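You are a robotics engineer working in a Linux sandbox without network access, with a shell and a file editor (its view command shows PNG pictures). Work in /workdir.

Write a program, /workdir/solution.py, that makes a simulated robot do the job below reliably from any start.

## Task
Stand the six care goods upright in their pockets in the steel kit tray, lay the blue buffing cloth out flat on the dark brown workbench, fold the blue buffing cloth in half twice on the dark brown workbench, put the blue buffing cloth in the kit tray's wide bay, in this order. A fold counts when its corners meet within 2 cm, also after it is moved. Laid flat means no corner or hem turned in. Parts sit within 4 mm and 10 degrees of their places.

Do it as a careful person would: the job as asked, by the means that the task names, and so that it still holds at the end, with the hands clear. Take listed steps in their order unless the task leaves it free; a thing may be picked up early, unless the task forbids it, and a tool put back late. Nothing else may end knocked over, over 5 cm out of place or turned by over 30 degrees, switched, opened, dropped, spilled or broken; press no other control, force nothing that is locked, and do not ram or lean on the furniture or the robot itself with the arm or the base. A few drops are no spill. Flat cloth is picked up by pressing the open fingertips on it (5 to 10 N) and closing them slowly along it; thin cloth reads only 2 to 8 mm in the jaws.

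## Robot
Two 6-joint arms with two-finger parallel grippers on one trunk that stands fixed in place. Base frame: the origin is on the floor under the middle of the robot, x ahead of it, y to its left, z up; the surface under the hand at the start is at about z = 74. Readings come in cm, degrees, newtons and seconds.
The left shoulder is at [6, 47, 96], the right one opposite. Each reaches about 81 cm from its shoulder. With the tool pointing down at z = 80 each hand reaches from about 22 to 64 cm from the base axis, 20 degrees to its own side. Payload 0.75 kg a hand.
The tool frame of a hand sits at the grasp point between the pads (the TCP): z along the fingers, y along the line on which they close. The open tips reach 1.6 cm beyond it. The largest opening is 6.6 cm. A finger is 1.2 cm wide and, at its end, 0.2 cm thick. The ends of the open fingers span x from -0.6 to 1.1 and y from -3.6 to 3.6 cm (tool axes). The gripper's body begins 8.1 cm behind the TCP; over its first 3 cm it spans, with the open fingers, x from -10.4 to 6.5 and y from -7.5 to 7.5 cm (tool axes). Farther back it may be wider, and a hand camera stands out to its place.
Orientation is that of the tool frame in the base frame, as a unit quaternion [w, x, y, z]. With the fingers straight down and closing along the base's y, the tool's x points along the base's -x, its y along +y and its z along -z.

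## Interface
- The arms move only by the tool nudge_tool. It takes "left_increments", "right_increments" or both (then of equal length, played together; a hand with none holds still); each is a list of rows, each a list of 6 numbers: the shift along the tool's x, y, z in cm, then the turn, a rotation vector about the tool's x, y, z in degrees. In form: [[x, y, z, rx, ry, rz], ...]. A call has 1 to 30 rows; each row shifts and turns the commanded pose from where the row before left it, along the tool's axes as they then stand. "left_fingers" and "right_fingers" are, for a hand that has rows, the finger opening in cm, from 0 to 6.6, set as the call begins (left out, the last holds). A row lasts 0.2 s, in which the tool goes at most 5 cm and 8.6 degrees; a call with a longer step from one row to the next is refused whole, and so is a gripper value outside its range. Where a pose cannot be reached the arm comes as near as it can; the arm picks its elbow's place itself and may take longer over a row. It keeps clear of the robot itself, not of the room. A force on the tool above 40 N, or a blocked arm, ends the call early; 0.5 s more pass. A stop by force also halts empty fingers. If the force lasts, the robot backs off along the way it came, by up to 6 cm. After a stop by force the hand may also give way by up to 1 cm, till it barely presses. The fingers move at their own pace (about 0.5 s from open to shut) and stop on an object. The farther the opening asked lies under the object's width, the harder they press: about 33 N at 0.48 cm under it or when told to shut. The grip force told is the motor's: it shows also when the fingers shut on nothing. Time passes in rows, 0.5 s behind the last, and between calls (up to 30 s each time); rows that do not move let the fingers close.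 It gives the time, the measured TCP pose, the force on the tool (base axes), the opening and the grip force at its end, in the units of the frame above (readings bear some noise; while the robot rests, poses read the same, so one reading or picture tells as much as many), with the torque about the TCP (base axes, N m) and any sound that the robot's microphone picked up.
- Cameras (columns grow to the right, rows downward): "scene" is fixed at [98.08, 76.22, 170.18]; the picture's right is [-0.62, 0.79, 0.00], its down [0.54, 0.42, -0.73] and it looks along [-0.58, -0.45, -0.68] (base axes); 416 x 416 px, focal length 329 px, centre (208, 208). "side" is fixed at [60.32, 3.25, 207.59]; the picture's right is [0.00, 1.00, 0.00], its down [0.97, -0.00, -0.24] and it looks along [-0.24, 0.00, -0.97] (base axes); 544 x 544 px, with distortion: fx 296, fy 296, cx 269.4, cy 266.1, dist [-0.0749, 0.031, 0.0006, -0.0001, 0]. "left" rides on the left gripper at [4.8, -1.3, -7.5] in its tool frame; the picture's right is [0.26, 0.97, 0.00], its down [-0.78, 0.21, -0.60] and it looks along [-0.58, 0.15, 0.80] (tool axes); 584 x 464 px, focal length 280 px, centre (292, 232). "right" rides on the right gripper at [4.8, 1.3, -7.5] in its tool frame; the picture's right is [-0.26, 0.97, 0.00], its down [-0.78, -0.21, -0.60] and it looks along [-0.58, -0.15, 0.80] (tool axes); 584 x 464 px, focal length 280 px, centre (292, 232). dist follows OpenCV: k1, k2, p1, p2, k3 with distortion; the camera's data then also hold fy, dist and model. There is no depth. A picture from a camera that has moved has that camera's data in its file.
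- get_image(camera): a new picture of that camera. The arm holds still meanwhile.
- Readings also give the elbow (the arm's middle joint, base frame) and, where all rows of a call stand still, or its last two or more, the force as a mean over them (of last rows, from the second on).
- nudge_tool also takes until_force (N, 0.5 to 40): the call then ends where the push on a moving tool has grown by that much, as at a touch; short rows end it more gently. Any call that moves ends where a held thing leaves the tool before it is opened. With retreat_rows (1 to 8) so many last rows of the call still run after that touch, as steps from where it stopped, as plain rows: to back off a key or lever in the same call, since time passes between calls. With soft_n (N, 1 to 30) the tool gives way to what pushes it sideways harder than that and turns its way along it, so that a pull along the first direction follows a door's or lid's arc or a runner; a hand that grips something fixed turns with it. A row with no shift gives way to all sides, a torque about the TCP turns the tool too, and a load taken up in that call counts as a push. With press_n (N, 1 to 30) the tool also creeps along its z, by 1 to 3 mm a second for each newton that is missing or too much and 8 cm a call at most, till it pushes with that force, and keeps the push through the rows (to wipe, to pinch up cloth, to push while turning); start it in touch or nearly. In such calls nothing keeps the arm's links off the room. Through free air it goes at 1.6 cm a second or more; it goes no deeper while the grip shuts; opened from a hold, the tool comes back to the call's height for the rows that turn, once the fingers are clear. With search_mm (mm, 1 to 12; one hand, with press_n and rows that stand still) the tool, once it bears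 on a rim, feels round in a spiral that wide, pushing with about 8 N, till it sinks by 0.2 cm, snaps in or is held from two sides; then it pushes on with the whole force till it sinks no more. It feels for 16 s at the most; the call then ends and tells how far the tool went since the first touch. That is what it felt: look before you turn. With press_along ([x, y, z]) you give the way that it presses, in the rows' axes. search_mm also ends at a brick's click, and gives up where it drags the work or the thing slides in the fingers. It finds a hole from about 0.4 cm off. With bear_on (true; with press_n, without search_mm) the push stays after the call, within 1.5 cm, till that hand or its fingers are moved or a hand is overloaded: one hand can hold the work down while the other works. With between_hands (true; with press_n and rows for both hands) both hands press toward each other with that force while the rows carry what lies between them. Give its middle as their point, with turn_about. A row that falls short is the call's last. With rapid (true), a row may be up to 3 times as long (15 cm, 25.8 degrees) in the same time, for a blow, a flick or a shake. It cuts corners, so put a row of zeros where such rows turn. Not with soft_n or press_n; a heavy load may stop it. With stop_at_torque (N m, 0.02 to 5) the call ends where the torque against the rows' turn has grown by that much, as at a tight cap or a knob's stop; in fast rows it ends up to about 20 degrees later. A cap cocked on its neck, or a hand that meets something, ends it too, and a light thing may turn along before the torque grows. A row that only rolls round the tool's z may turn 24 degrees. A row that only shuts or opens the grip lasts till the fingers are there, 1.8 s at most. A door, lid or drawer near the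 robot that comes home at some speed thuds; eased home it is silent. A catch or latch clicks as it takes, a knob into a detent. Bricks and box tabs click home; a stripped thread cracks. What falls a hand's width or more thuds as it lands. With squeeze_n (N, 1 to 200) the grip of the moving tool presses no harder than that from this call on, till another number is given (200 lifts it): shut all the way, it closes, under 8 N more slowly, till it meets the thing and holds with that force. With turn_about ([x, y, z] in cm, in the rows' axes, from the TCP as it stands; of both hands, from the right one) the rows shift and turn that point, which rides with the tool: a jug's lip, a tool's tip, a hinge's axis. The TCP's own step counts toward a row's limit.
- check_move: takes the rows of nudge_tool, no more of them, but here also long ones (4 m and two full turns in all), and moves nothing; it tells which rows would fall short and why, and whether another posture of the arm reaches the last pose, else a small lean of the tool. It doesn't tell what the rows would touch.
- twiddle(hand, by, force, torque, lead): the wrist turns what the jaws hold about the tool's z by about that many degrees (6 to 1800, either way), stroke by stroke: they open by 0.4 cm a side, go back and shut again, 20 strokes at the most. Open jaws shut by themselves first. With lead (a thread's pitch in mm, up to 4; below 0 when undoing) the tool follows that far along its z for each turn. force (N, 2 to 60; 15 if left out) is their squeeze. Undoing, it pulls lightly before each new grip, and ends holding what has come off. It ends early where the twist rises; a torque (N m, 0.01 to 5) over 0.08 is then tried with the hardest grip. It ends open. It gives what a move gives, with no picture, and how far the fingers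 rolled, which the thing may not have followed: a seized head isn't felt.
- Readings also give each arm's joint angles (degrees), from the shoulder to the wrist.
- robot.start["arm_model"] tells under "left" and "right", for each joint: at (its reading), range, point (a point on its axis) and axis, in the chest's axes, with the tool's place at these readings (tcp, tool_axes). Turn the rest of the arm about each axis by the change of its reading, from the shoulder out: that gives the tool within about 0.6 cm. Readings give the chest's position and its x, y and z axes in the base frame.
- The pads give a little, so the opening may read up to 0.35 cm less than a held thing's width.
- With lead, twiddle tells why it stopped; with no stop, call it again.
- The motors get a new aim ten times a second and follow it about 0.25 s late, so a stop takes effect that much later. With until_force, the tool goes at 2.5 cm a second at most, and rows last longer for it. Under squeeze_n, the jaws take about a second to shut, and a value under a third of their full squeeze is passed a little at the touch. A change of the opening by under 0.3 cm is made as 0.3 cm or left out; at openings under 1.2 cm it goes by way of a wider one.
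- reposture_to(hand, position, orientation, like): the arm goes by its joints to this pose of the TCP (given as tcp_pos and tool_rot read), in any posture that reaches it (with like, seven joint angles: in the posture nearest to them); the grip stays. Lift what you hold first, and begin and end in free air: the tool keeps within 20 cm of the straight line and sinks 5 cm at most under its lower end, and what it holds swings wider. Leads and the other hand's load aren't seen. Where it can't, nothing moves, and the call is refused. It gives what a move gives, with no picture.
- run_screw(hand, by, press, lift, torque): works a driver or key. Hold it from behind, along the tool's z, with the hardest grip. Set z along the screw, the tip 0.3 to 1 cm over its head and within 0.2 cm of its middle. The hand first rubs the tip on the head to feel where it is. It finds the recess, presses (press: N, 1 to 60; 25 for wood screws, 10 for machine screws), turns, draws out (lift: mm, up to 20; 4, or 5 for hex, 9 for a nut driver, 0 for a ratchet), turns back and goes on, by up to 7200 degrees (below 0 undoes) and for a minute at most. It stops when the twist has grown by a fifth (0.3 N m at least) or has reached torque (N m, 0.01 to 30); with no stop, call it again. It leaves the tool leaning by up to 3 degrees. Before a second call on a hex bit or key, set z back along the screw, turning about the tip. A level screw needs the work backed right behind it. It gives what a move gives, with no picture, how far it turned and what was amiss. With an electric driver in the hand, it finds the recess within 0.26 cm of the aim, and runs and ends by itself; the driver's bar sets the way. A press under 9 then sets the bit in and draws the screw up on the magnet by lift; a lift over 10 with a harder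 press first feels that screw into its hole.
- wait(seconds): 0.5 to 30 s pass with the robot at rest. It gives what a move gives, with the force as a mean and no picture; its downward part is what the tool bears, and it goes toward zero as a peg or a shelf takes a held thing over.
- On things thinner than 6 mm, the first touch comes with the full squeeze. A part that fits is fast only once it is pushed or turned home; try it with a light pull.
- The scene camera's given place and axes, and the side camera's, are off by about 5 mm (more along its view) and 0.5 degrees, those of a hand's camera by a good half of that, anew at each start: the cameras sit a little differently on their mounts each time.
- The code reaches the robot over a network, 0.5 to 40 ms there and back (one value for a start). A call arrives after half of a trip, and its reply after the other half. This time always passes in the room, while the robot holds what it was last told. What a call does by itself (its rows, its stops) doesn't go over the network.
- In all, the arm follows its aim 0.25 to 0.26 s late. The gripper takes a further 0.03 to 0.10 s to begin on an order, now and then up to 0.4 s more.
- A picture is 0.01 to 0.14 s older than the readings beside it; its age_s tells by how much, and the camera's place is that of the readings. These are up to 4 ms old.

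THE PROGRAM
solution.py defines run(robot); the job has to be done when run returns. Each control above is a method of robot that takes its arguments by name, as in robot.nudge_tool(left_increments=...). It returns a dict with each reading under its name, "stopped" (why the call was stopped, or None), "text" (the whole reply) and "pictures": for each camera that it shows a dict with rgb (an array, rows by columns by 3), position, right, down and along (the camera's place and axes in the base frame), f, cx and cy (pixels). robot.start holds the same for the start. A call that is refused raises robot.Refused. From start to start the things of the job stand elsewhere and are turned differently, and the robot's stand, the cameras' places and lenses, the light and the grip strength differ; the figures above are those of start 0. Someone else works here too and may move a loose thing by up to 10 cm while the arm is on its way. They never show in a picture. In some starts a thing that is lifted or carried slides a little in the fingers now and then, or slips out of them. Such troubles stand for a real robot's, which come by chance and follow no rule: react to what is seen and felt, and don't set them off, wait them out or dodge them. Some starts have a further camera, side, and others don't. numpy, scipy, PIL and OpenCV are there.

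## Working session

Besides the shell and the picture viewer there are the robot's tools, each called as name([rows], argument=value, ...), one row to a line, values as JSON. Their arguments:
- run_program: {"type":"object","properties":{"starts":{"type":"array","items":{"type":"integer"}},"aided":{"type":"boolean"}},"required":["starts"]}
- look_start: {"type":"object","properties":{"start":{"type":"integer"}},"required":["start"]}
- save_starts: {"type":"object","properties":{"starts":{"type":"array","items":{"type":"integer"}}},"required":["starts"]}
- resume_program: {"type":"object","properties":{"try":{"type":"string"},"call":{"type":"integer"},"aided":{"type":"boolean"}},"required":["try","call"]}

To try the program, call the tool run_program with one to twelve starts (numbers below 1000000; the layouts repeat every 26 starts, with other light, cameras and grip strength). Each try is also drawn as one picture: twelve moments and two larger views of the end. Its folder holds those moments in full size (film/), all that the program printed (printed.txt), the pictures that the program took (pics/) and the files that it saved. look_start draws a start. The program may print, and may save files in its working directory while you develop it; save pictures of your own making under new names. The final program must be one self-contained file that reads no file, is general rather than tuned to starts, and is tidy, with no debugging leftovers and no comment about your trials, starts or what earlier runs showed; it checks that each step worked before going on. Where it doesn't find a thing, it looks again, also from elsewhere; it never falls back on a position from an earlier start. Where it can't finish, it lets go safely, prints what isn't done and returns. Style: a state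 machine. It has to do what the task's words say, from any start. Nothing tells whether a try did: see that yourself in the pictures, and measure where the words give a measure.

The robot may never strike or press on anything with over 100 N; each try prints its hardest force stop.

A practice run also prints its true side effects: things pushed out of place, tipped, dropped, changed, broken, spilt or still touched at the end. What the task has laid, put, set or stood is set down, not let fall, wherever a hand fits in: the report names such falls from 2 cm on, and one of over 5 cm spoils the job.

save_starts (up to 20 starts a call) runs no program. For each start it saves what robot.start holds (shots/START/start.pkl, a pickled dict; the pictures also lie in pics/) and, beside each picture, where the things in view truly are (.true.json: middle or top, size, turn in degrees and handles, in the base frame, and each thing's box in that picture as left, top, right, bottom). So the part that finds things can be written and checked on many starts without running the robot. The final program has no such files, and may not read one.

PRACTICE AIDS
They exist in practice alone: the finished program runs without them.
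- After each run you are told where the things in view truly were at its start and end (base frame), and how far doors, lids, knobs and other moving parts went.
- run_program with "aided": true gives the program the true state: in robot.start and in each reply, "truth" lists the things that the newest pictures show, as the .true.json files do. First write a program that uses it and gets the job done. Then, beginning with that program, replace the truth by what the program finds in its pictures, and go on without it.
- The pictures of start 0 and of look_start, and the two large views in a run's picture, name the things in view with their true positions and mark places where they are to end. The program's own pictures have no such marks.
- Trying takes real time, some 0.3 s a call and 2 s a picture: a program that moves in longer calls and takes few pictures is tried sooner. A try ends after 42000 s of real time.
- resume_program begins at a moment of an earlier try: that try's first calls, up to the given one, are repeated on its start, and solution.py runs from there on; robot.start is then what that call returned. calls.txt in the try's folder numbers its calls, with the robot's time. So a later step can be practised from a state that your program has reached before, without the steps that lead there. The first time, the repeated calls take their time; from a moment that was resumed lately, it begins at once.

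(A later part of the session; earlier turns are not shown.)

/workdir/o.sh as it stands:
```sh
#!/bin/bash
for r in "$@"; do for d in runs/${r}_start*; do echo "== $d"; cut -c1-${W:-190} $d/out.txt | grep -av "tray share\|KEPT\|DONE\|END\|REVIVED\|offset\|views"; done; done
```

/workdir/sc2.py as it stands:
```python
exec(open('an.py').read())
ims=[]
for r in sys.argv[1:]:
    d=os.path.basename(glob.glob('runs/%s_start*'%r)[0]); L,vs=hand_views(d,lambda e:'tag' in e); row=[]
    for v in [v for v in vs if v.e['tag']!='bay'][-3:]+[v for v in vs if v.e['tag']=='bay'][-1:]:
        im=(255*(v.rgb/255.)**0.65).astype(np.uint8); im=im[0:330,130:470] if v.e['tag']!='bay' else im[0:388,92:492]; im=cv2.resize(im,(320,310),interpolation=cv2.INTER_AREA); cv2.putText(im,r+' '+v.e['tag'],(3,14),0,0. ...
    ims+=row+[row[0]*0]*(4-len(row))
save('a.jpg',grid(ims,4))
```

resume_program(try="138_start9", call=320, aided=true)

```text
start 9: the program ran to its end; ended at 672 s after 54 calls; force stops 0; side effects: none; picture: runs/151_start9/film.png
truly, at the start (base frame, cm): steel kit tray middle [37.7, 30.6, 75.4], turned -90.0 degrees; polish bottle middle [58.1, 51.8, 78.4], turned -51.0 degrees; wax jar middle [66.2, 19.2, 76.0], turned 170.0 degrees; buffing bar middle [59.6, 37.8, 77.1], turned -96.0 degrees; buffing bar middle [75.8, 47.4, 77.1], turned 123.0 degrees; scouring block middle [58.9, 43.6, 76.3], turned 135.0 degrees; hand brush middle [54.4, 17.9, 76.5], turned -58.0 degrees; blue buffing cloth middle [44.3, -0.5, 76.3], its own corners [[46.8, -5.8, 74.1], [55.5, -4.8, 74.1], [48.4, -5.9, 78.7], [31.8, 4.2, 74.1]], 21% lying open; dark brown workbench top [60.0, -20.5, 74.0], turned -90.0 degrees; kit tray's wide bay top [37.7, 27.1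, 74.4], turned -90.0 degrees; sleeve nut middle [88.9, 34.0, 93.5], turned -90.0 degrees; washer middle [89.9, 34.0, 93.0], turned -90.0 degrees
truly, at the end (base frame, cm): steel kit tray middle [37.7, 30.6, 75.4], turned -90.0 degrees; polish bottle middle [58.1, 51.8, 78.4], turned -51.0 degrees; wax jar middle [66.2, 19.2, 76.0], turned 170.0 degrees; buffing bar middle [59.6, 37.8, 77.1], turned -96.0 degrees; buffing bar middle [75.8, 47.4, 77.1], turned 123.0 degrees; scouring block middle [58.9, 43.6, 76.3], turned 135.0 degrees; hand brush middle [54.4, 17.9, 76.5], turned -58.0 degrees; blue buffing cloth middle [38.9, 27.0, 75.0], its own corners [[49.4, 21.8, 75.1], [49.2, 22.3, 75.2], [49.5, 21.8, 75.6], [48.4, 21.9, 75.5]], 26% lying open; dark brown workbench top [60.0, -20.5, 74.0], turned -90.0 degrees; kit tray's wide bay top [37.7, 27.1, 74.4], turned -90.0 degrees
```

resume_program(try="138_start9", call=320, aided=true)

```text
start 9: the program ran to its end; ended at 672 s after 54 calls; force stops 0; side effects: none; picture: runs/152_start9/film.png
truly, at the start (base frame, cm): steel kit tray middle [37.7, 30.6, 75.4], turned -90.0 degrees; polish bottle middle [58.1, 51.8, 78.4], turned -51.0 degrees; wax jar middle [66.2, 19.2, 76.0], turned 170.0 degrees; buffing bar middle [59.6, 37.8, 77.1], turned -96.0 degrees; buffing bar middle [75.8, 47.4, 77.1], turned 123.0 degrees; scouring block middle [58.9, 43.6, 76.3], turned 135.0 degrees; hand brush middle [54.4, 17.9, 76.5], turned -58.0 degrees; blue buffing cloth middle [44.3, -0.5, 76.3], its own corners [[46.8, -5.8, 74.1], [55.5, -4.8, 74.1], [48.4, -5.9, 78.7], [31.8, 4.2, 74.1]], 21% lying open; dark brown workbench top [60.0, -20.5, 74.0], turned -90.0 degrees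; kit tray's wide bay top [37.7, 27.1, 74.4], turned -90.0 degrees; sleeve nut middle [88.9, 34.0, 93.5], turned -90.0 degrees; washer middle [89.9, 34.0, 93.0], turned -90.0 degrees
truly, at the end (base frame, cm): steel kit tray middle [37.7, 30.6, 75.4], turned -90.0 degrees; polish bottle middle [58.1, 51.8, 78.4], turned -51.0 degrees; wax jar middle [66.2, 19.2, 76.0], turned 170.0 degrees; buffing bar middle [59.6, 37.8, 77.1], turned -96.0 degrees; buffing bar middle [75.8, 47.4, 77.1], turned 123.0 degrees; scouring block middle [58.9, 43.6, 76.3], turned 135.0 degrees; hand brush middle [54.4, 17.9, 76.5], turned -58.0 degrees; blue buffing cloth middle [39.1, 27.3, 74.8], its own corners [[48.2, 20.5, 74.5], [48.7, 21.1, 74.6], [49.1, 20.2, 74.7], [47.7, 20.4, 75.0]], 27% lying open; dark brown workbench top [60.0, -20.5, 74.0], turned -90.0 degrees; kit tray's wide bay top [37.7, 27.1, 74.4], turned -90.0 degrees
```

```bash
cd /workdir && ./o.sh 151 152; rm v/a.jpg; python3 sc2.py 151 152
```

```text
== runs/151_start9
[320 589s] VARIANT wing=1.8,ROLL=60.,GAPE=6.0,sk=25,depth=2.9
[323 597s] PLAN (-1, 30) 90 left {}
[330 606s]   pressed left lean 13.0 [-0.  -0.3  0.4] F 8.4
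[336 615s] TRUE arch in [-0.2  0.3 -0.5  0.9] side [3.8 4.  4.9 4.2] z [0.1 0.2 0.3 0.6] top 76.5 max 1.6
[337 616s]   touch [-1.02  0.32] [-6.2 11.8 14.5]
[338 618s]   slid [1.52 0.34] [-1.7  3.1  2.5]
[339 620s]   in [3.1  0.97]
[340 620s] TRUE in in [ 0.2  0.4 -0.2  1.1] side [3.2 3.6 4.8 4.2] z [1.4 1.  1.7 1.5] top 77.3 max 1.6
[340 620s]   pin 0.0 4.075854195947415
[344 627s]   pressed right lean 0.0 [-0.1  0.   0.3] F 8.0
[346 630s] TRUE in slid in [0.6 0.8 0.4 1.3] side [4.7 4.6 5.3 4.7] z [2.3 2.4 3.2 2.7] top 77.2 max 1.2
[346 630s]   tip [3.14 1.13]
[348 631s] TRUE shut 0.36 in [1.1 1.3 0.9 1.8] side [-1.5 -1.7 -1.  -1.3] z [3.  3.  3.9 3.2] top 77.9 max 1.2
[354 641s] TRUE hang x [36.3 36.6 35.9 36.9] y [0.4 0.2 0.5 0.5] z [31.  30.9 31.9 31.3] top 106.3 max 1.3
[357 648s]   opening 0.32
[362 653s] TRUE down x [4.4 4.1 4.6 4.5] y [9.6 9.5 9.6 9. ] z [3.7 3.5 4.6 3.8] top 79.0 max 1.2
[367 660s] TRUE FINAL x [5.2 4.7 5.2 5.1] y [11.7 11.5 11.8 10.7] z [0.7 0.8 1.2 1.1] top 77.0 max 1.1
[374 672s] real 230.27810525894165
== runs/152_start9
[320 589s] VARIANT wing=1.8,ROLL=50.,GAPE=4.2,sk=25,depth=2.9
[323 597s] PLAN (-1, 30) 90 left {}
[331 606s]   pressed left lean 13.0 [-0.1 -0.1  0.3] F 8.6
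[337 615s] TRUE arch in [-0.   0.6 -0.1  1.2] side [3.9 4.2 5.1 4.6] z [0.1 0.2 0.3 0.6] top 76.3 max 1.5
[338 617s]   touch [-1.06  0.3 ] [-6.2 12.  13.8]
[339 619s]   slid [1.58 0.35] [-1.1  6.8  4. ]
[340 620s]   in [2.99 1.  ]
[341 620s] TRUE in in [1.1 1.6 0.6 2. ] side [2.5 2.9 4.2 4. ] z [1.2 0.7 0.8 0.9] top 77.7 max 1.8
[341 620s]   pin 0.0 3.991108700321015
[344 627s]   pressed right lean 0.0 [-0.1  0.   0.3] F 9.6
[346 630s] TRUE in slid in [2.4 1.8 1.3 2.6] side [5.4 4.8 6.1 5.7] z [2.1 2.3 2.9 2.5] top 76.9 max 1.5
[346 630s]   tip [3.21 1.09]
[348 631s] TRUE shut 0.40 in [2.7 1.9 1.6 2.6] side [-0.5 -1.2  0.  -0.2] z [2.3 2.7 3.6 3. ] top 77.6 max 1.8
[354 641s] TRUE hang x [37.7 37.  36.3 37.4] y [2.  1.1 1.8 1.9] z [31.1 31.2 32.4 31.8] top 106.8 max 1.9
[357 648s]   opening 0.38
[362 654s] TRUE down x [5.9 4.9 6.  5.9] y [8.5 9.1 9.  8.4] z [2.9 3.4 4.4 3.5] top 78.8 max 1.6
[367 660s] TRUE FINAL x [6.5 5.9 6.8 6.6] y [10.6 11.1 11.5 10.1] z [0.1 0.2 0.3 0.6] top 75.9 max 1.4
[374 672s] real 222.08933234214783
```

View /workdir/v/a.jpg

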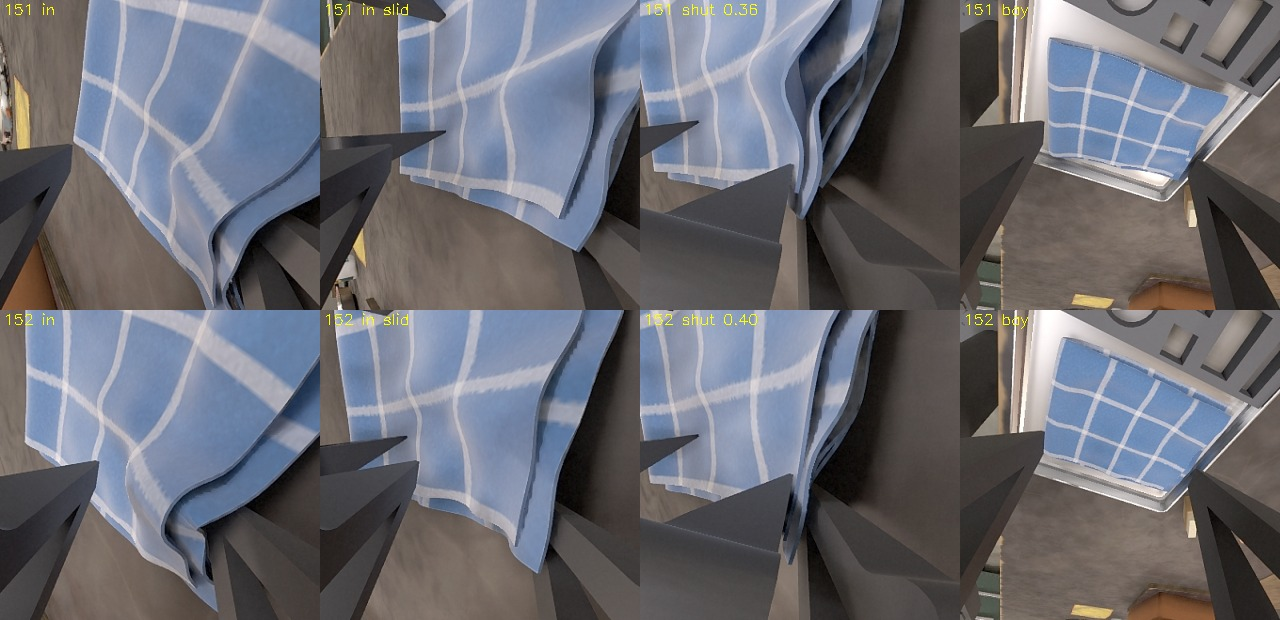

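```bash
cd /workdir; cp -r src bak/src_152; cp exp/q3.py bak/; sed -n 120,351p src/f_plan.py
```

```text
        share, shift, pose, information = max(fits, key=lambda fit: fit[0])
        P('  tray share %.2f' % share, len(fits), len(visible_edges(view, self.tray)[0]), shift, read.twist_to(pose))
        if share < 0.68:
            return None
        seen = read @ pose.inverse() @ self.tray.shifted(shift)
        x, y, yaw = self.tray_doubt @ lever.T @ np.linalg.solve(scatter, read.twist_to(pose))
        noise = np.linalg.inv(information + 1e-3 * np.eye(6))
        self.tray_doubt = self.tray_doubt - self.tray_doubt @ lever.T @ np.linalg.solve(scatter + noise, lever @ self.tray_doubt)
        self.move_tray(self.tray.moved(vec(x + shift[0], y + shift[1], 0, 0, 0, yaw)))
        swing = np.hstack([np.eye(3), np.radians(np.cross(np.eye(3), seen.apply((STRIP, 0, FOAM)) - read.p)).T])[:2]
        return seen, np.sqrt(np.trace(swing @ np.linalg.inv(np.linalg.inv(scatter) + information) @ swing.T))

    @staticmethod
    def on_bench(point):
        return 14 < point[0] < 88 and -60 < point[1] < 84

    def level_at(self, point):
        """The height of the surface under a point."""
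        x, y, _ = self.tray.local(point)
        return BENCH if abs(x) > TRAY_HALF[0] or abs(y) > TRAY_HALF[1] else FOAM if x < STRIP_EDGE else FLOOR

    def pocket_pose(self, number, yaw=0.0):
        return Pose(np.append(POCKETS[number][1], FLOOR), about_z(yaw))

    def in_pocket(self, number, checked=False):
        return Thing(KINDS[POCKETS[number][0]], self.tray @ self.pocket_pose(number), number, checked)

    def gaps(self, points, without=None):
        """The least distance of the points from each thing that is in the way."""
        local = self.tray.local(points)
        walls = np.maximum(np.abs((np.abs(local[:, :2]) - TRAY_HALF + 0.2).max(1)) - 0.2, local[:, 2] - RIM)
        foam = solid_distances(local - vec(STRIP, 0, BENCH), vec(3.55, 12, FOAM - BENCH))
        columns = np.maximum(np.hypot(points[:, 0] - 6, np.abs(points[:, 1]) - 47) - 14, points[:, 2] - 98)
        gaps = [points[:, 2] - BENCH, walls, foam, np.minimum(np.maximum(points[:, 0] - PLATE_FRONT, points[:, 2] - PLATE_TOP), columns),
                np.maximum(on_chart(self.to_bin, points), points[:, 2] - BIN_TOP),
                np.maximum(on_chart(self.to_cloth, points), points[:, 2] - HEAP_TOP) + 0.3]
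        return np.array([gap.min() for gap in gaps + [t.distances(points) for t in self.things if t is not without]])

    def carrying_path(self, start, end, cloud, without):
        """Poses from start to end, each as low as lets the cloud pass over everything."""
        twist = start.twist_to(end)
        shares = np.linspace(0, 1, int(max(norm(twist[:3]) / 1.5, norm(twist[3:]) / 8)) + 3)
        poses, rises = [start.toward(end, share) for share in shares], []
        for pose in poses:
            points = pose.apply(cloud)
            rises.append(next((rise for rise in range(14) if self.gaps(points + rise * UP, without).min() > 1.0), 14))
        rises = ndimage.maximum_filter1d(rises, 3)
        steps = np.abs(np.subtract.outer(range(len(poses)), range(len(poses))))
        return [pose.shifted(rise * UP) for pose, rise in zip(poses, (rises - 1.2 * steps).max(1))]


def entry_poses(kind, way, steepness):
    """Poses that take a thing into its pocket, relative to its seat: tilted, it dips the corner that lies
    toward heading `way` in, leans it against the walls there, and rights itself along them."""
    toward = np.sign(direction(way).round(3)) if kind.symmetry else direction(way)
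    corner = toward * kind.size / 2
    slope = steepness * toward * np.minimum((0.6 if kind.symmetry else 0.8) / kind.size, 0.27)
    dip = 0.6 * steepness
    poses = []
    for tilt, inward, depth in ((1, -0.25, -0.7), (1, -0.25, dip), (1, 0.22, dip), (0, 0.18, 1.0)):
        R = turn(tilt * np.degrees(np.arctan(norm(slope))) * np.cross(UP, unit(slope)))
        poses.append(Pose(corner - R @ corner + inward * toward + (FOAM - FLOOR - depth) * UP, R))
    return poses


class Transfer:
    """One way to move a thing: with which arm and grasp (the tool in the thing's frame), and where to.

    Fingers that close `askew` to the thing's faces turn it by that much."""

    def __init__(self, arm, thing, tool, width, askew):
        self.arm, self.thing, self.width, self.askew = arm, thing, width, askew
        self.approach = thing.pose.inverse() @ tool
        self.grasp = Pose(thing.pose.p, about_z(askew) @ thing.pose.R).inverse() @ tool
        self.wide, self.loose = min(OPEN, width + 2.6 + abs(askew) / 15), min(OPEN, width + 0.8)
        self.target = self.pocket = self.joints = None
        self.cost = 0.0

    def standoff(self, tool):
        """The tool lifted until its fingertips are above the thing."""
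        points = (tool @ self.grasp.inverse()).apply(self.thing.kind.points)
        return tool.shifted((points[:, 2].max() + 1.5 - tool.apply(finger_points(1, 0))[:, 2].min()) * UP)

    def way_in(self):
        """The tool high above the thing, just above it, and at the grasp."""
        tool = self.thing.pose @ self.approach
        standoff = self.standoff(tool)
        return standoff.shifted(max(85 - standoff.apply(GRIPPER)[:, 2].min(), 0) * UP), standoff, tool

    def viewpoint(self, blank):
        """Joints near the way in from which the hand's camera sees the whole thing."""
        arm, view = self.arm, copy.copy(blank)
        for q in itertools.chain([arm.joints_for(self.way_in()[0], self.joints)], arm.viewpoints(self.thing.middle, (23, 27, 32, 38))):
            if q is not None:
                view.pose = arm.camera_at(q)[0]
                if view.frames(view.project(self.thing.points), 25).all():
                    return q
        raise Trouble("the %s cannot be seen from nearby" % self.thing.kind.name)

    def station(self, world, tool, opening, headroom=8):
        """Joints and cost of having the hand at a pose, or None where it cannot come or does not fit."""
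        q = self.arm.joints_for(tool, np.zeros(6))
        if q is None or abs(q[5]) > 160 or self.arm.joints_for(tool.shifted(headroom * UP), q) is None:
            return None
        gaps = world.gaps(tool.apply(gripper_cloud(opening)), self.thing)
        if gaps.min() < 0.12:
            return None
        strain = 0.1 * max(30 - q[2], 0) + 0.1 * max(22 - q[4], 0) + 0.5 * max(q[1] - 65, 0)
        return q, 3 * (np.maximum(1.3 - gaps, 0) ** 2).sum() + strain

    def path(self, world, start, end, held):
        cloud = np.vstack([gripper_cloud(self.width), held.apply(self.thing.kind.points[::2])])
        return world.carrying_path(start, end, cloud, self.thing)

    def to(self, world, target, pocket=None):
        """This transfer ending at a target pose, or None."""
        station = self.station(world, target @ self.grasp, self.loose if pocket is not None else self.wide)
        if station is None:
            return None
        transfer = copy.copy(self)
        transfer.target, transfer.pocket = target, pocket
        transfer.cost += station[1] + norm(turn_of(target.R @ self.thing.pose.R.T)) / 150
        return transfer

    def entries(self, world, held):
        """The ways into the pocket that the hand has room for, the best first."""
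        kind, found = self.thing.kind, []
        for way, steepness in itertools.product(range(45, 405, 90 if kind.symmetry else 45), (1.0, 0.7, 0.4)):
            poses = entry_poses(kind, way, steepness)
            stations = [self.station(world, self.target @ pose @ held.inverse(), self.width, 0) for pose in poses]
            if all(stations):
                found.append((max(cost for _, cost in stations) + 12 * (1 - steepness), poses))
        return [poses for _, poses in sorted(found, key=lambda entry: entry[0])]

    def passable(self, world):
        start, end = (tool.shifted(3.2 * UP) for tool in (self.thing.pose @ self.approach, self.target @ self.grasp))
        joints = self.arm.line(self.path(world, start, end, self.grasp.inverse()), 3.0, seed=self.joints)
        return joints is not None and all(q[4] > 11 and abs(q[3]) < 100 for q in joints)


def grasps(world, arm, thing, leans, askews=(0,), stretch=0.0):
    """The transfers that can take a thing up as it stands or lies, the easiest first.

    At a `stretch` of 1 the fingertips take it high up and at its near end."""
    kind, axes = thing.kind, thing.pose.R
    if not kind.symmetry and abs(axes[2, 2]) > 0.7:
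        outward = heading(thing.middle - arm.shoulder)
        closings, askews = [(outward + yaw, kind.size[0]) for yaw in range(0, 360, 15)], (0,)
    else:
        level = [(np.cross(axes[:, 2], UP), kind.size[0])] if not kind.symmetry else \
            [(axes[:, i], kind.size[i]) for i in (0, 1) if abs(axes[2, i]) < 0.4]
        closings = [(heading(axis) + side, width) for axis, width in level for side in (-90, 90)]
    found = []
    for (yaw, width), lean, askew in itertools.product(closings, leans, askews):
        if askew and width > 3:
            continue
        pad = thing.pose.apply(kind.grip * UP) if thing.upright else thing.middle
        pad[2] = max(pad[2], thing.points[:, 2].min() + 1.6)
        R = pointing_down(yaw + askew, lean)
        length = np.abs(direction(yaw) @ axes) @ kind.size if kind.symmetry else 0.0
        nearer = max(length / 2 - 1.0 - 0.3 * width * abs(np.tan(np.radians(askew))), 0)
        pad += stretch * ((kind.high_grip - kind.grip) * UP * thing.upright - nearer * direction(yaw) - 0.35 * R[:, 2])
        tool = Pose(pad - R @ PAD, R)
        transfer = Transfer(arm, thing, tool, width, askew)
        station = transfer.station(world, tool, transfer.wide)
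        if station is not None:
            transfer.joints, transfer.lean = station[0], lean
            transfer.cost = station[1] + abs(lean) / 12 + abs(askew) / 5 + 3.0 * (width > 5.2) + abs(station[0][5]) / 200
            found.append(transfer)
    return sorted(found, key=lambda transfer: transfer.cost)


def cheapest(world, transfers):
    ranked = sorted((transfer for transfer in transfers if transfer), key=lambda transfer: transfer.cost)
    return next((transfer for transfer in ranked[:12] if transfer.passable(world)), None)


def plan_stowing(world, arm, thing):
    """A transfer that takes a standing thing straight to a free pocket of its kind, or None."""
    taken = [other.pocket for other in world.things if other is not thing]
    pockets = [n for n, pocket in enumerate(POCKETS) if pocket[0] == thing.kind.name and n not in taken]
    if not thing.upright:
        return None
    return cheapest(world, [grasp.to(world, world.tray @ world.pocket_pose(n, yaw), n)
                            for grasp in grasps(world, arm, thing, (0, 10, 20))[:8] for n in pockets
                            for yaw in range(0, 360, thing.kind.symmetry or 45)])


def free_spots(world, thing, home, limit):
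    """Places on the bench with room for a thing and within `limit` of `home`, the handiest first."""
    roomy = distance_chart(~ndimage.binary_closing(world.bare, iterations=4))
    spots = []
    for xy in box_points(np.arange(28, 78, 2.0), np.arange(-25, 72, 2.0), (0,))[:, :2]:
        reach, way = norm(xy - home), norm(xy - thing.middle[:2])
        if reach < limit:
            gap = world.gaps(np.append(xy, BENCH + 2)[None], thing)[1:].min()
            room = min(gap, on_chart(roomy, xy) + 2)
            if room > 6 or (way < 7 and gap > 4.5):
                spots.append((max(reach - 53, 0) + max(28 - reach, 0) + 0.5 * max(10 - room, 0) + way / 15, xy))
    return [xy for _, xy in sorted(spots, key=lambda spot: spot[0])]


def plan_standing(world, options, home, limit=np.inf):
    """A transfer with one of these grasps that stands their thing on the bench near `home`, or None."""
    thing = options[0].thing
    upended = np.eye(3) if thing.pose.R[2, 2] > -0.5 else turn((0, 90, 0))
    for xy in free_spots(world, thing, home, limit)[:120]:
        transfer = cheapest(world, [
            grasp.to(world, resting(thing.kind, about_z(yaw + heading(thing.pose.R[:, 0])) @ upended, xy).pose)
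            for grasp in options if norm(xy - grasp.arm.shoulder[:2]) < 76 for yaw in range(0, 360, 15)])
        if transfer:
            return transfer
    return None


def plan_staging(world, arms, thing, stretch):
    """A transfer that stands a thing where the left hand takes it more easily, or None."""
    home = arms[0].shoulder[:2]
    options = [grasp for arm in arms
               for grasp in grasps(world, arm, thing, (-45, -30, 0, 15, 25, 30, 35, 40, 44, 48, 51, 54, 57, 60),
                                   (0, -15, 15, -28, 28, -38, 38) if thing.upright else (0,), stretch)[:6 if thing.upright else 16]]
    limit = max(norm(thing.middle[:2] - home) - 1.5, 56) if thing.upright else np.inf
    return plan_standing(world, options, home, limit) if options else None


def plan_next(world, arms, things):
    """The next transfer: straight into a pocket if that can be done, else to a better place on the bench."""
    nearest = sorted(things, key=lambda thing: norm(thing.middle - arms[0].shoulder))
    lowest = sorted(nearest, key=lambda thing: thing.kind.size[2])
    plans = itertools.chain((plan_stowing(world, arms[0], thing) for thing in lowest),
                            (plan_staging(world, arms, thing, stretch) for stretch in (0, 0.5, 1) for thing in nearest))
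    return next((plan for plan in plans if plan), None)
```

```bash
cd /workdir && cat src/j_job.py
```

```text
# ---------------------------------------------------------------- the job

# x, y, z, heading of the camera, lean
SURVEY_POSES = ((42, 20, 106, -25, 20), (40, 50, 106, 10, 20), (40, 8, 108, -90, 10), (34, 8, 108, -150, -15))
MORE_SURVEY_POSES = ((50, 35, 104, 0, 10), (36, 50, 106, -90, 0), (40, 20, 106, 90, 0), (36, 30, 106, 180, -10))
RIGHT_POSES = ((40, -12, 104, 45, 0), (36, -25, 102, -40, -10), (40, -14, 102, 140, 0), (44, -4, 100, 30, 30),
               (34, -18, 106, -110, 0))


class Machine:
    """A state machine. Each state is a method that returns the next one; after trouble, `recover` names it."""

    def __init__(self):
        self.attempts = collections.Counter()

    def run(self, state):
        while state:
            try:
                state = state()
            except Trouble as trouble:
                state = self.recover(state, trouble)

    def attempt(self, what, limit):
        """Count a try at something; false once it has been tried too often."""
        self.attempts[what] += 1
        return self.attempts[what] <= limit


class Job(Machine):
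    """Gets to know the bench and the arms, and stands the goods in their pockets."""

    def __init__(self, robot):
        super().__init__()
        self.body = Body(robot)
        self.left, self.right = self.body.arms
        self.calibration = self.world = self.grain = self.blank = None
        self.transfer = self.held = None

    def visit(self, arm, poses):
        """Look from those of the poses, all high above the bench, that are in reach."""
        views = []
        for x, y, z, yaw, lean in poses:
            q = arm.joints_for(Pose([x, y, z], pointing_down(yaw, lean)), np.zeros(6))
            if q is not None:
                self.body.travel(arm, q, fingers=OPEN)
                views.append(self.body.look(arm))
        return views

    # getting to know the bench and the arms

    def wake(self):
        for arm in self.body.arms:
            self.body.synchronise(arm)
        return self.find_tray

    def guess_tray(self):
        """The tray's rough place by the fixed cameras, or by the left hand's if they do not show it well."""
        for arm in self.body.arms:
            self.body.park(arm)
        guesses = [search_tray(self.body.picture(camera)) for camera in self.body.fixed_cameras]
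        if max(score for score, _ in guesses) < 0.3 or not self.attempt("tray by the fixed cameras", 2):
            self.attempts["tray by the fixed cameras"] = 0
            guesses = [search_tray(view) for view in self.visit(self.left, MORE_SURVEY_POSES)]
        return max(guesses, key=lambda guess: guess[0])[1]

    def find_tray(self):
        for arm in self.body.arms:
            arm.errors[:] = 0
        self.calibration = Calibration(self.body.arms, self.guess_tray())
        return self.calibrate_left

    def calibrate_left(self):
        """Learn the left arm's faults from how it sees the tray from several sides."""
        arm, calibration = self.left, self.calibration
        self.blank = self.body.look(arm)
        views, options, good = [self.blank], calibration.viewpoints(arm, self.blank), 0
        while good < 5:
            if not options or len(views) > good + 3:
                raise Trouble("the tray is not where it was seen")
            q, _ = options.pop(int(np.argmax([calibration.gain(arm, *option) for option in options])))
            self.body.travel(arm, q, fingers=OPEN)
            views.append(self.body.look(arm))
            align_view(views[-1], calibration.tray)
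            share, information = fit_view(views[-1], calibration.tray)
            good += share > 0.7 and calibration.add(arm, views[-1], information)
        arm.mount = fit_mount(arm, views)
        self.world = World(calibration.tray)
        return self.survey

    def calibrate_right(self):
        """Learn the right arm's faults from the bench's mottle, as the left hand's camera charted it."""
        arm = self.right
        self.body.park(self.left)
        views, good = self.visit(arm, RIGHT_POSES), 0
        for view in views:
            view.pose = arm.camera_at(view.q)[0]
            matches, information = fit_to_bench(view, self.grain)
            good += matches >= 12 and self.calibration.add(arm, view, information, of_tray=False)
        if good < 3:
            raise Trouble("the right hand's camera does not know the bench again")
        arm.mount = fit_mount(arm, views)
        self.body.park(arm)
        return self.choose

    def locate_tray(self):
        """Look at the whole tray with the empty left hand, and find it anew if it has been moved. Returns the view."""
        arm, world = self.left, self.world
        self.body.park(self.right)
        for tries in range(4):
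            places = list(itertools.islice(arm.viewpoints(world.tray.apply([STRIP / 2, 0, FOAM]), (28, 33, 38), 87), 8))
            if not places:
                break
            self.body.travel(arm, places[tries * 3 % len(places)], fingers=OPEN)
            view = self.body.look(arm)
            world.tray_touched()
            if world.track_tray(view):
                return view
            world.move_tray(search_tray(view, world.tray.p[:2] - 34, world.tray.p[:2] + 34)[1])
            world.tray_touched(3)
            if world.track_tray(view):
                return view
            world.move_tray(self.guess_tray())
        raise Trouble("the tray is not found")

    # the goods

    def seated(self, view, pocket):
        """The good that a view shows standing in a pocket, or None."""
        world, view = self.world, copy.copy(view)
        thing = world.in_pocket(pocket)
        seat, distance = thing.pose, norm(thing.middle - view.pose.p)
        for other in world.things:
            if other.pocket not in (None, pocket) and norm(other.middle - view.pose.p) < distance:
                view.hide(other.points, 2)
        if view.shows(view.project(thing.points[thing.points[:, 2] > FOAM])).mean() < 0.5:
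            return None
        thing.fit(view, np.eye(3), (0.2, 0.2, 0.4, 2, 2, 2), 0.5)
        miss = seat.twist_to(thing.pose)
        P('  seated', pocket, '%.2f %.2f' % (thing.score, thing.sharpness), miss)
        least = 0.3 if any(other.pocket == pocket and other.checked for other in world.things) else 0.62
        return thing if thing.score > least and norm(miss[:2]) < 0.7 and miss[2] < 0.6 and norm(miss[3:5]) < 9 else None

    def identify(self, views):
        """Work out from the views which goods stand in their pockets and where the others are."""
        world = self.world
        world.things = [world.in_pocket(pocket, True) for pocket in range(len(POCKETS))
                        if any(self.seated(view, pocket) for view in views)]
        for name, kind in KINDS.items():
            placed = [thing for thing in world.things if thing.kind is kind]
            lacking, loose = sum(pocket[0] == name for pocket in POCKETS) - len(placed), []
            for upright in (True, False):
                if sum(thing.score > 0.8 for thing in loose) < lacking:
                    for level, view in itertools.product((BENCH, FLOOR, FOAM), views):
                        loose += spot(view, kind, lambda p: world.on_bench(p) and world.level_at(p) == level, level, upright)
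                    loose = distinct([thing for thing in loose if thing.score > 0.6
                                      and all(norm(thing.middle - other.middle) > 3 for other in placed)], views)
            world.things += loose[:lacking]

    def survey(self):
        """Find the tray and all the goods, in their pockets or not."""
        views = [self.locate_tray()] + self.visit(self.left, SURVEY_POSES)
        if self.grain is None:
            grains = [bench_grain(view) for view in views]
            self.grain = sum(grain for grain, _ in grains) / np.maximum(sum(bare for _, bare in grains), 1)
        self.identify(views)
        if len(self.world.things) < len(POCKETS):
            views += self.visit(self.left, MORE_SURVEY_POSES)
            self.identify(views)
        self.world.chart(views)
        for t in self.world.things: P(t.kind.name, t.pocket, round(t.score, 2), t.middle, round(heading(t.pose.R[:, 0])), t.upright)
        return self.choose if self.right.mount is not self.right.given_mount else self.calibrate_right

    def choose(self):
        loose = [thing for thing in self.world.things if thing.pocket is None and self.attempts[thing.kind.name] < 14]
        self.transfer = plan_next(self.world, self.body.arms, loose)
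        if self.transfer is None:
            done = sum(thing.pocket is not None for thing in self.world.things) == len(POCKETS)
            return None if done or not self.attempt("look for more goods", 2) else self.survey
        self.attempts[self.transfer.thing.kind.name] += 1
        t = self.transfer; P('PLAN', t.thing.kind.name, t.arm.side, 'lean', t.lean, 'askew', t.askew, 'width', t.width, 'pocket', t.pocket, t.thing.middle, '->', t.target.p, 'cost %.1f' % t.cost)
        return self.approach

    def approach(self):
        """Bring the open hand near the thing and look at it closely."""
        transfer, body = self.transfer, self.body
        arm, thing = transfer.arm, transfer.thing
        body.park(body.other(arm))
        body.rise(arm)
        body.travel(arm, transfer.viewpoint(self.blank), 85, transfer.wide)
        view, before = body.look(arm), thing.pose
        others = spot(view, thing.kind, lambda p: norm(p - thing.middle) < 4, thing.points[:, 2].min(), thing.upright)
        thing.refit(view)
        P('  close look %.2f' % thing.score, before.twist_to(thing.pose), [round(o.score, 2) for o in others])
        if others and others[0].score > max(thing.score + 0.03, 0.7):
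            thing.pose = others[0].pose
            return self.choose
        if thing.score < 0.55:
            raise Trouble("the %s is not where it was seen" % thing.kind.name)
        if any(arm.joints_for(tool, transfer.joints) is None for tool in transfer.way_in()):
            return self.choose
        return self.grip

    def grip(self):
        """Lower the fingers round the thing, shut them and lift it a little."""
        transfer, body = self.transfer, self.body
        arm, thing = transfer.arm, transfer.thing
        high, standoff, tool = transfer.way_in()
        body.travel(arm, arm.joints_for(high, transfer.joints), 85)
        body.move(arm, [standoff], 2.0)
        body.settle([arm], 0.4)
        view = body.look(arm)
        P('  standoff %.2f %.2f' % (view.shows(view.project(thing.points)).mean(), thing.agreement(view)))
        if view.shows(view.project(thing.points)).mean() > 0.5 and thing.agreement(view) < 0.35:
            raise Trouble("the %s is not under the hand" % thing.kind.name)
        body.move(arm, [tool], 1.0)
        before = thing.pose
        thing.fit(body.look(arm), np.eye(3), (1, 1, 0.2, 0.3, 0.3, 5 * bool(thing.kind.symmetry) + 0.1), 0.6)
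        P('  at grasp %.2f %.2f' % (thing.score, thing.sharpness), before.twist_to(thing.pose), 'tool miss', arm.tool.twist_to(thing.pose @ transfer.approach))
        if thing.score < 0.45:
            raise Trouble("the %s is not between the fingers" % thing.kind.name)
        tool = thing.pose @ transfer.approach
        if norm(arm.tool.p - tool.p) > 0.3 and arm.joints_for(tool) is not None:
            body.move(arm, [tool], 0.6, free=False)
            body.settle([arm], 0.3)
        body.fingers([arm], 0.0, squeeze_n=thing.kind.squeeze)
        P('  gripped', arm.opening, arm.grip, arm.tool.twist_to(tool))
        if not transfer.width - 0.6 < arm.opening < transfer.width + 0.5 + abs(transfer.askew) / 20:
            raise Trouble("the fingers did not close on the %s" % thing.kind.name)
        if transfer.askew:
            thing.pose = resting(thing.kind, about_z(transfer.askew) @ thing.pose.R, thing.middle[:2]).pose
            return self.release
        self.held = transfer.grasp.inverse()
        body.move(arm, [arm.tool_at(arm.goal).shifted(3.0 * UP)], 1.0, free=False)
        self.look_at_held()
        return self.carry

    def holds(self):
        return self.held is not None and self.transfer.arm.opening > self.transfer.width - 0.7

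    def look_at_held(self):
        """Measure how the thing sits in the fingers; returns the view."""
        arm, kind = self.transfer.arm, self.transfer.thing.kind
        if not self.holds():
            raise Trouble("the %s has left the fingers" % kind.name)
        view, tool = self.body.look(arm), arm.tool
        thing = Thing(kind, tool @ self.held).refit_held(view, tool)
        before = self.held
        if thing.score > 0.45:
            self.held = tool.inverse() @ thing.pose
        LOG[-1]['held'] = (kind.name, thing.pose.p, thing.pose.R)
        P('  held %.2f %.2f' % (thing.score, thing.sharpness), before.twist_to(self.held), arm.opening)
        view.hide(thing.points, 5)
        return view

    def carry(self):
        transfer = self.transfer
        arm = transfer.arm
        end = (transfer.target @ self.held.inverse()).shifted((3.6 if transfer.pocket is not None else 2.0) * UP)
        joints = arm.line(transfer.path(self.world, arm.tool_at(arm.goal), end, self.held), 2.2)
        if joints is None:
            high = arm.joints_for(end.shifted(6 * UP), np.zeros(6))
            if high is None:
                raise Trouble("the %s hand cannot carry the %s there" % (arm.side, transfer.thing.kind.name))
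            self.body.rise(arm, 90)
            self.body.travel(arm, high, 90)
            self.body.move(arm, [end], 2.0)
        else:
            self.body.follow({arm: joints})
        return self.set_down if transfer.pocket is None else self.seat

    def set_down(self):
        """Stand the held thing on the bench."""
        transfer, body = self.transfer, self.body
        arm, kind = transfer.arm, transfer.thing.kind
        self.look_at_held()
        tool = transfer.target @ self.held.inverse()
        body.move(arm, [tool.shifted(1.0 * UP)], 1.2)
        body.settle([arm], 0.3)
        body.move(arm, [tool.shifted(-0.35 * UP)], 0.4, free=False)
        transfer.thing.pose = resting(kind, transfer.target.R, (arm.tool @ self.held).apply(kind.middle)[:2]).pose
        P('  set down', (arm.tool @ self.held).p, arm.force)
        return self.release

    def seat(self):
        """Line the held thing up over its pocket by sight and ease it in, a corner first."""
        transfer, body, world = self.transfer, self.body, self.world
        arm, place = transfer.arm, world.tray.inverse() @ transfer.target
        tool_for = lambda pose: seat @ pose @ self.held.inverse()
        straight = lambda height: tool_for(Pose(height * UP, np.eye(3)))
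        height = lambda: seat.local((arm.tool @ self.held).p)[2]
        seat = transfer.target
        for tries in range(5):
            world.tray_touched(1.0 if tries else 0.5)
            sighting = world.track_tray(self.look_at_held())
            for rise in (7, 12):
                if (not sighting or sighting[1] > 0.12) and arm.joints_for(straight(rise)) is not None:
                    body.move(arm, [straight(rise)], 2.0)
                    sighting = world.track_tray(self.look_at_held()) or sighting
            if not sighting:
                raise Trouble("the tray is not where it was seen")
            seat, transfer.target = sighting[0] @ place, world.tray @ place
            entries = transfer.entries(world, self.held)
            if not entries:
                break
            above, *inward = entries[tries // 2 % len(entries)]
            body.move(arm, [tool_for(above.shifted(0.8 * UP))], 1.6)
            body.move(arm, [tool_for(above)], 0.5)
            sighting = world.track_tray(self.look_at_held()) or sighting
            seat = sighting[0] @ place
            P('  ABOVE', len(entries), turn_of(above.R), (seat.inverse() @ arm.tool @ self.held).twist_to(above), 'doubt %.2f' % sighting[1])
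            body.move(arm, [tool_for(inward[0])], 0.3, free=False)
            P('  DIP', (seat.inverse() @ arm.tool @ self.held).twist_to(inward[0]), arm.force)
            body.move(arm, [tool_for(pose) for pose in inward[1:]], 0.35, free=False)
            self.look_at_held()
            P('  UPRIGHT', (seat.inverse() @ arm.tool @ self.held).twist_to(inward[-1]), arm.force)
            if height() < 1.55 and (arm.tool @ self.held).R[2, 2] > 0.985:
                lowest = max(0.05, FOAM + 0.1 - straight(0).apply(finger_points(1, 0))[:, 2].min())
                body.move(arm, [straight(0.7), straight(min(lowest, 0.7))], 0.4, free=False)
                P('  HOME %.2f' % lowest, (seat.inverse() @ arm.tool @ self.held).p, arm.force)
                if height() < lowest + 0.6:
                    transfer.thing.pose, transfer.thing.pocket = transfer.target, transfer.pocket
                    return self.release
            body.move(arm, [arm.tool_at(arm.goal).shifted(2.4 * UP)], 0.6, free=False)
        raise Trouble("the %s does not go into its pocket" % transfer.thing.kind.name)

    def release(self):
        """Let go and back off; what was put in a pocket is checked."""
        transfer, body = self.transfer, self.body
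        arm = transfer.arm
        body.fingers([arm], transfer.wide if transfer.pocket is None else transfer.loose)
        self.held = None
        body.move(arm, [transfer.standoff(arm.tool_at(arm.goal))], 1.2, free=False)
        body.rise(arm)
        if transfer.pocket is not None:
            body.fingers([arm], OPEN)
            close = body.look(arm)
            views = (close, self.locate_tray())
            P('  TRUE', [(t['centre'], t['yaw'], t['tilt']) for t in true(transfer.thing.kind.name)], self.world.tray.p)
            if not any(self.seated(view, transfer.pocket) for view in views):
                raise Trouble("the %s does not sit in its pocket" % transfer.thing.kind.name)
            transfer.thing.checked = True
        return self.choose

    def put_aside(self):
        """Stand the held thing somewhere on the bench, to be taken anew."""
        transfer = copy.copy(self.transfer)
        arm = transfer.arm
        foot = (arm.tool @ self.held).apply(transfer.thing.kind.points)[:, 2].min()
        self.body.move(arm, [arm.tool_at(arm.goal).shifted(max(RIM + 0.4 - foot, 0) * UP)], 0.8, free=False)
        self.look_at_held()
        transfer.thing.pose, transfer.joints = arm.tool @ self.held, arm.goal
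        transfer.grasp = transfer.approach = self.held.inverse()
        transfer = plan_standing(self.world, [transfer], self.left.shoulder[:2])
        if transfer is None:
            raise Trouble("there is no place to stand the %s" % self.transfer.thing.kind.name)
        self.transfer = transfer
        return self.carry

    # when a step fails

    def recover(self, state, trouble):
        P('TROUBLE', state.__name__, trouble)
        if not self.attempt("trouble", 14):
            return None
        if self.holds():
            return self.put_aside
        return self.back_off

    def back_off(self):
        """Open the hands, lift them clear and look at everything anew."""
        self.held = None
        for arm in self.body.arms:
            if arm.tool.p[2] < 90 and self.transfer and arm is self.transfer.arm:
                self.body.fingers([arm], max(arm.opening, self.transfer.loose))
            self.body.rise(arm)
        return self.survey if self.world else self.find_tray

    def finish(self):
        P('DONE', [t.pocket for t in self.world.things])
        for arm in self.body.arms:
            self.body.rise(arm)
            self.body.park(arm)
```

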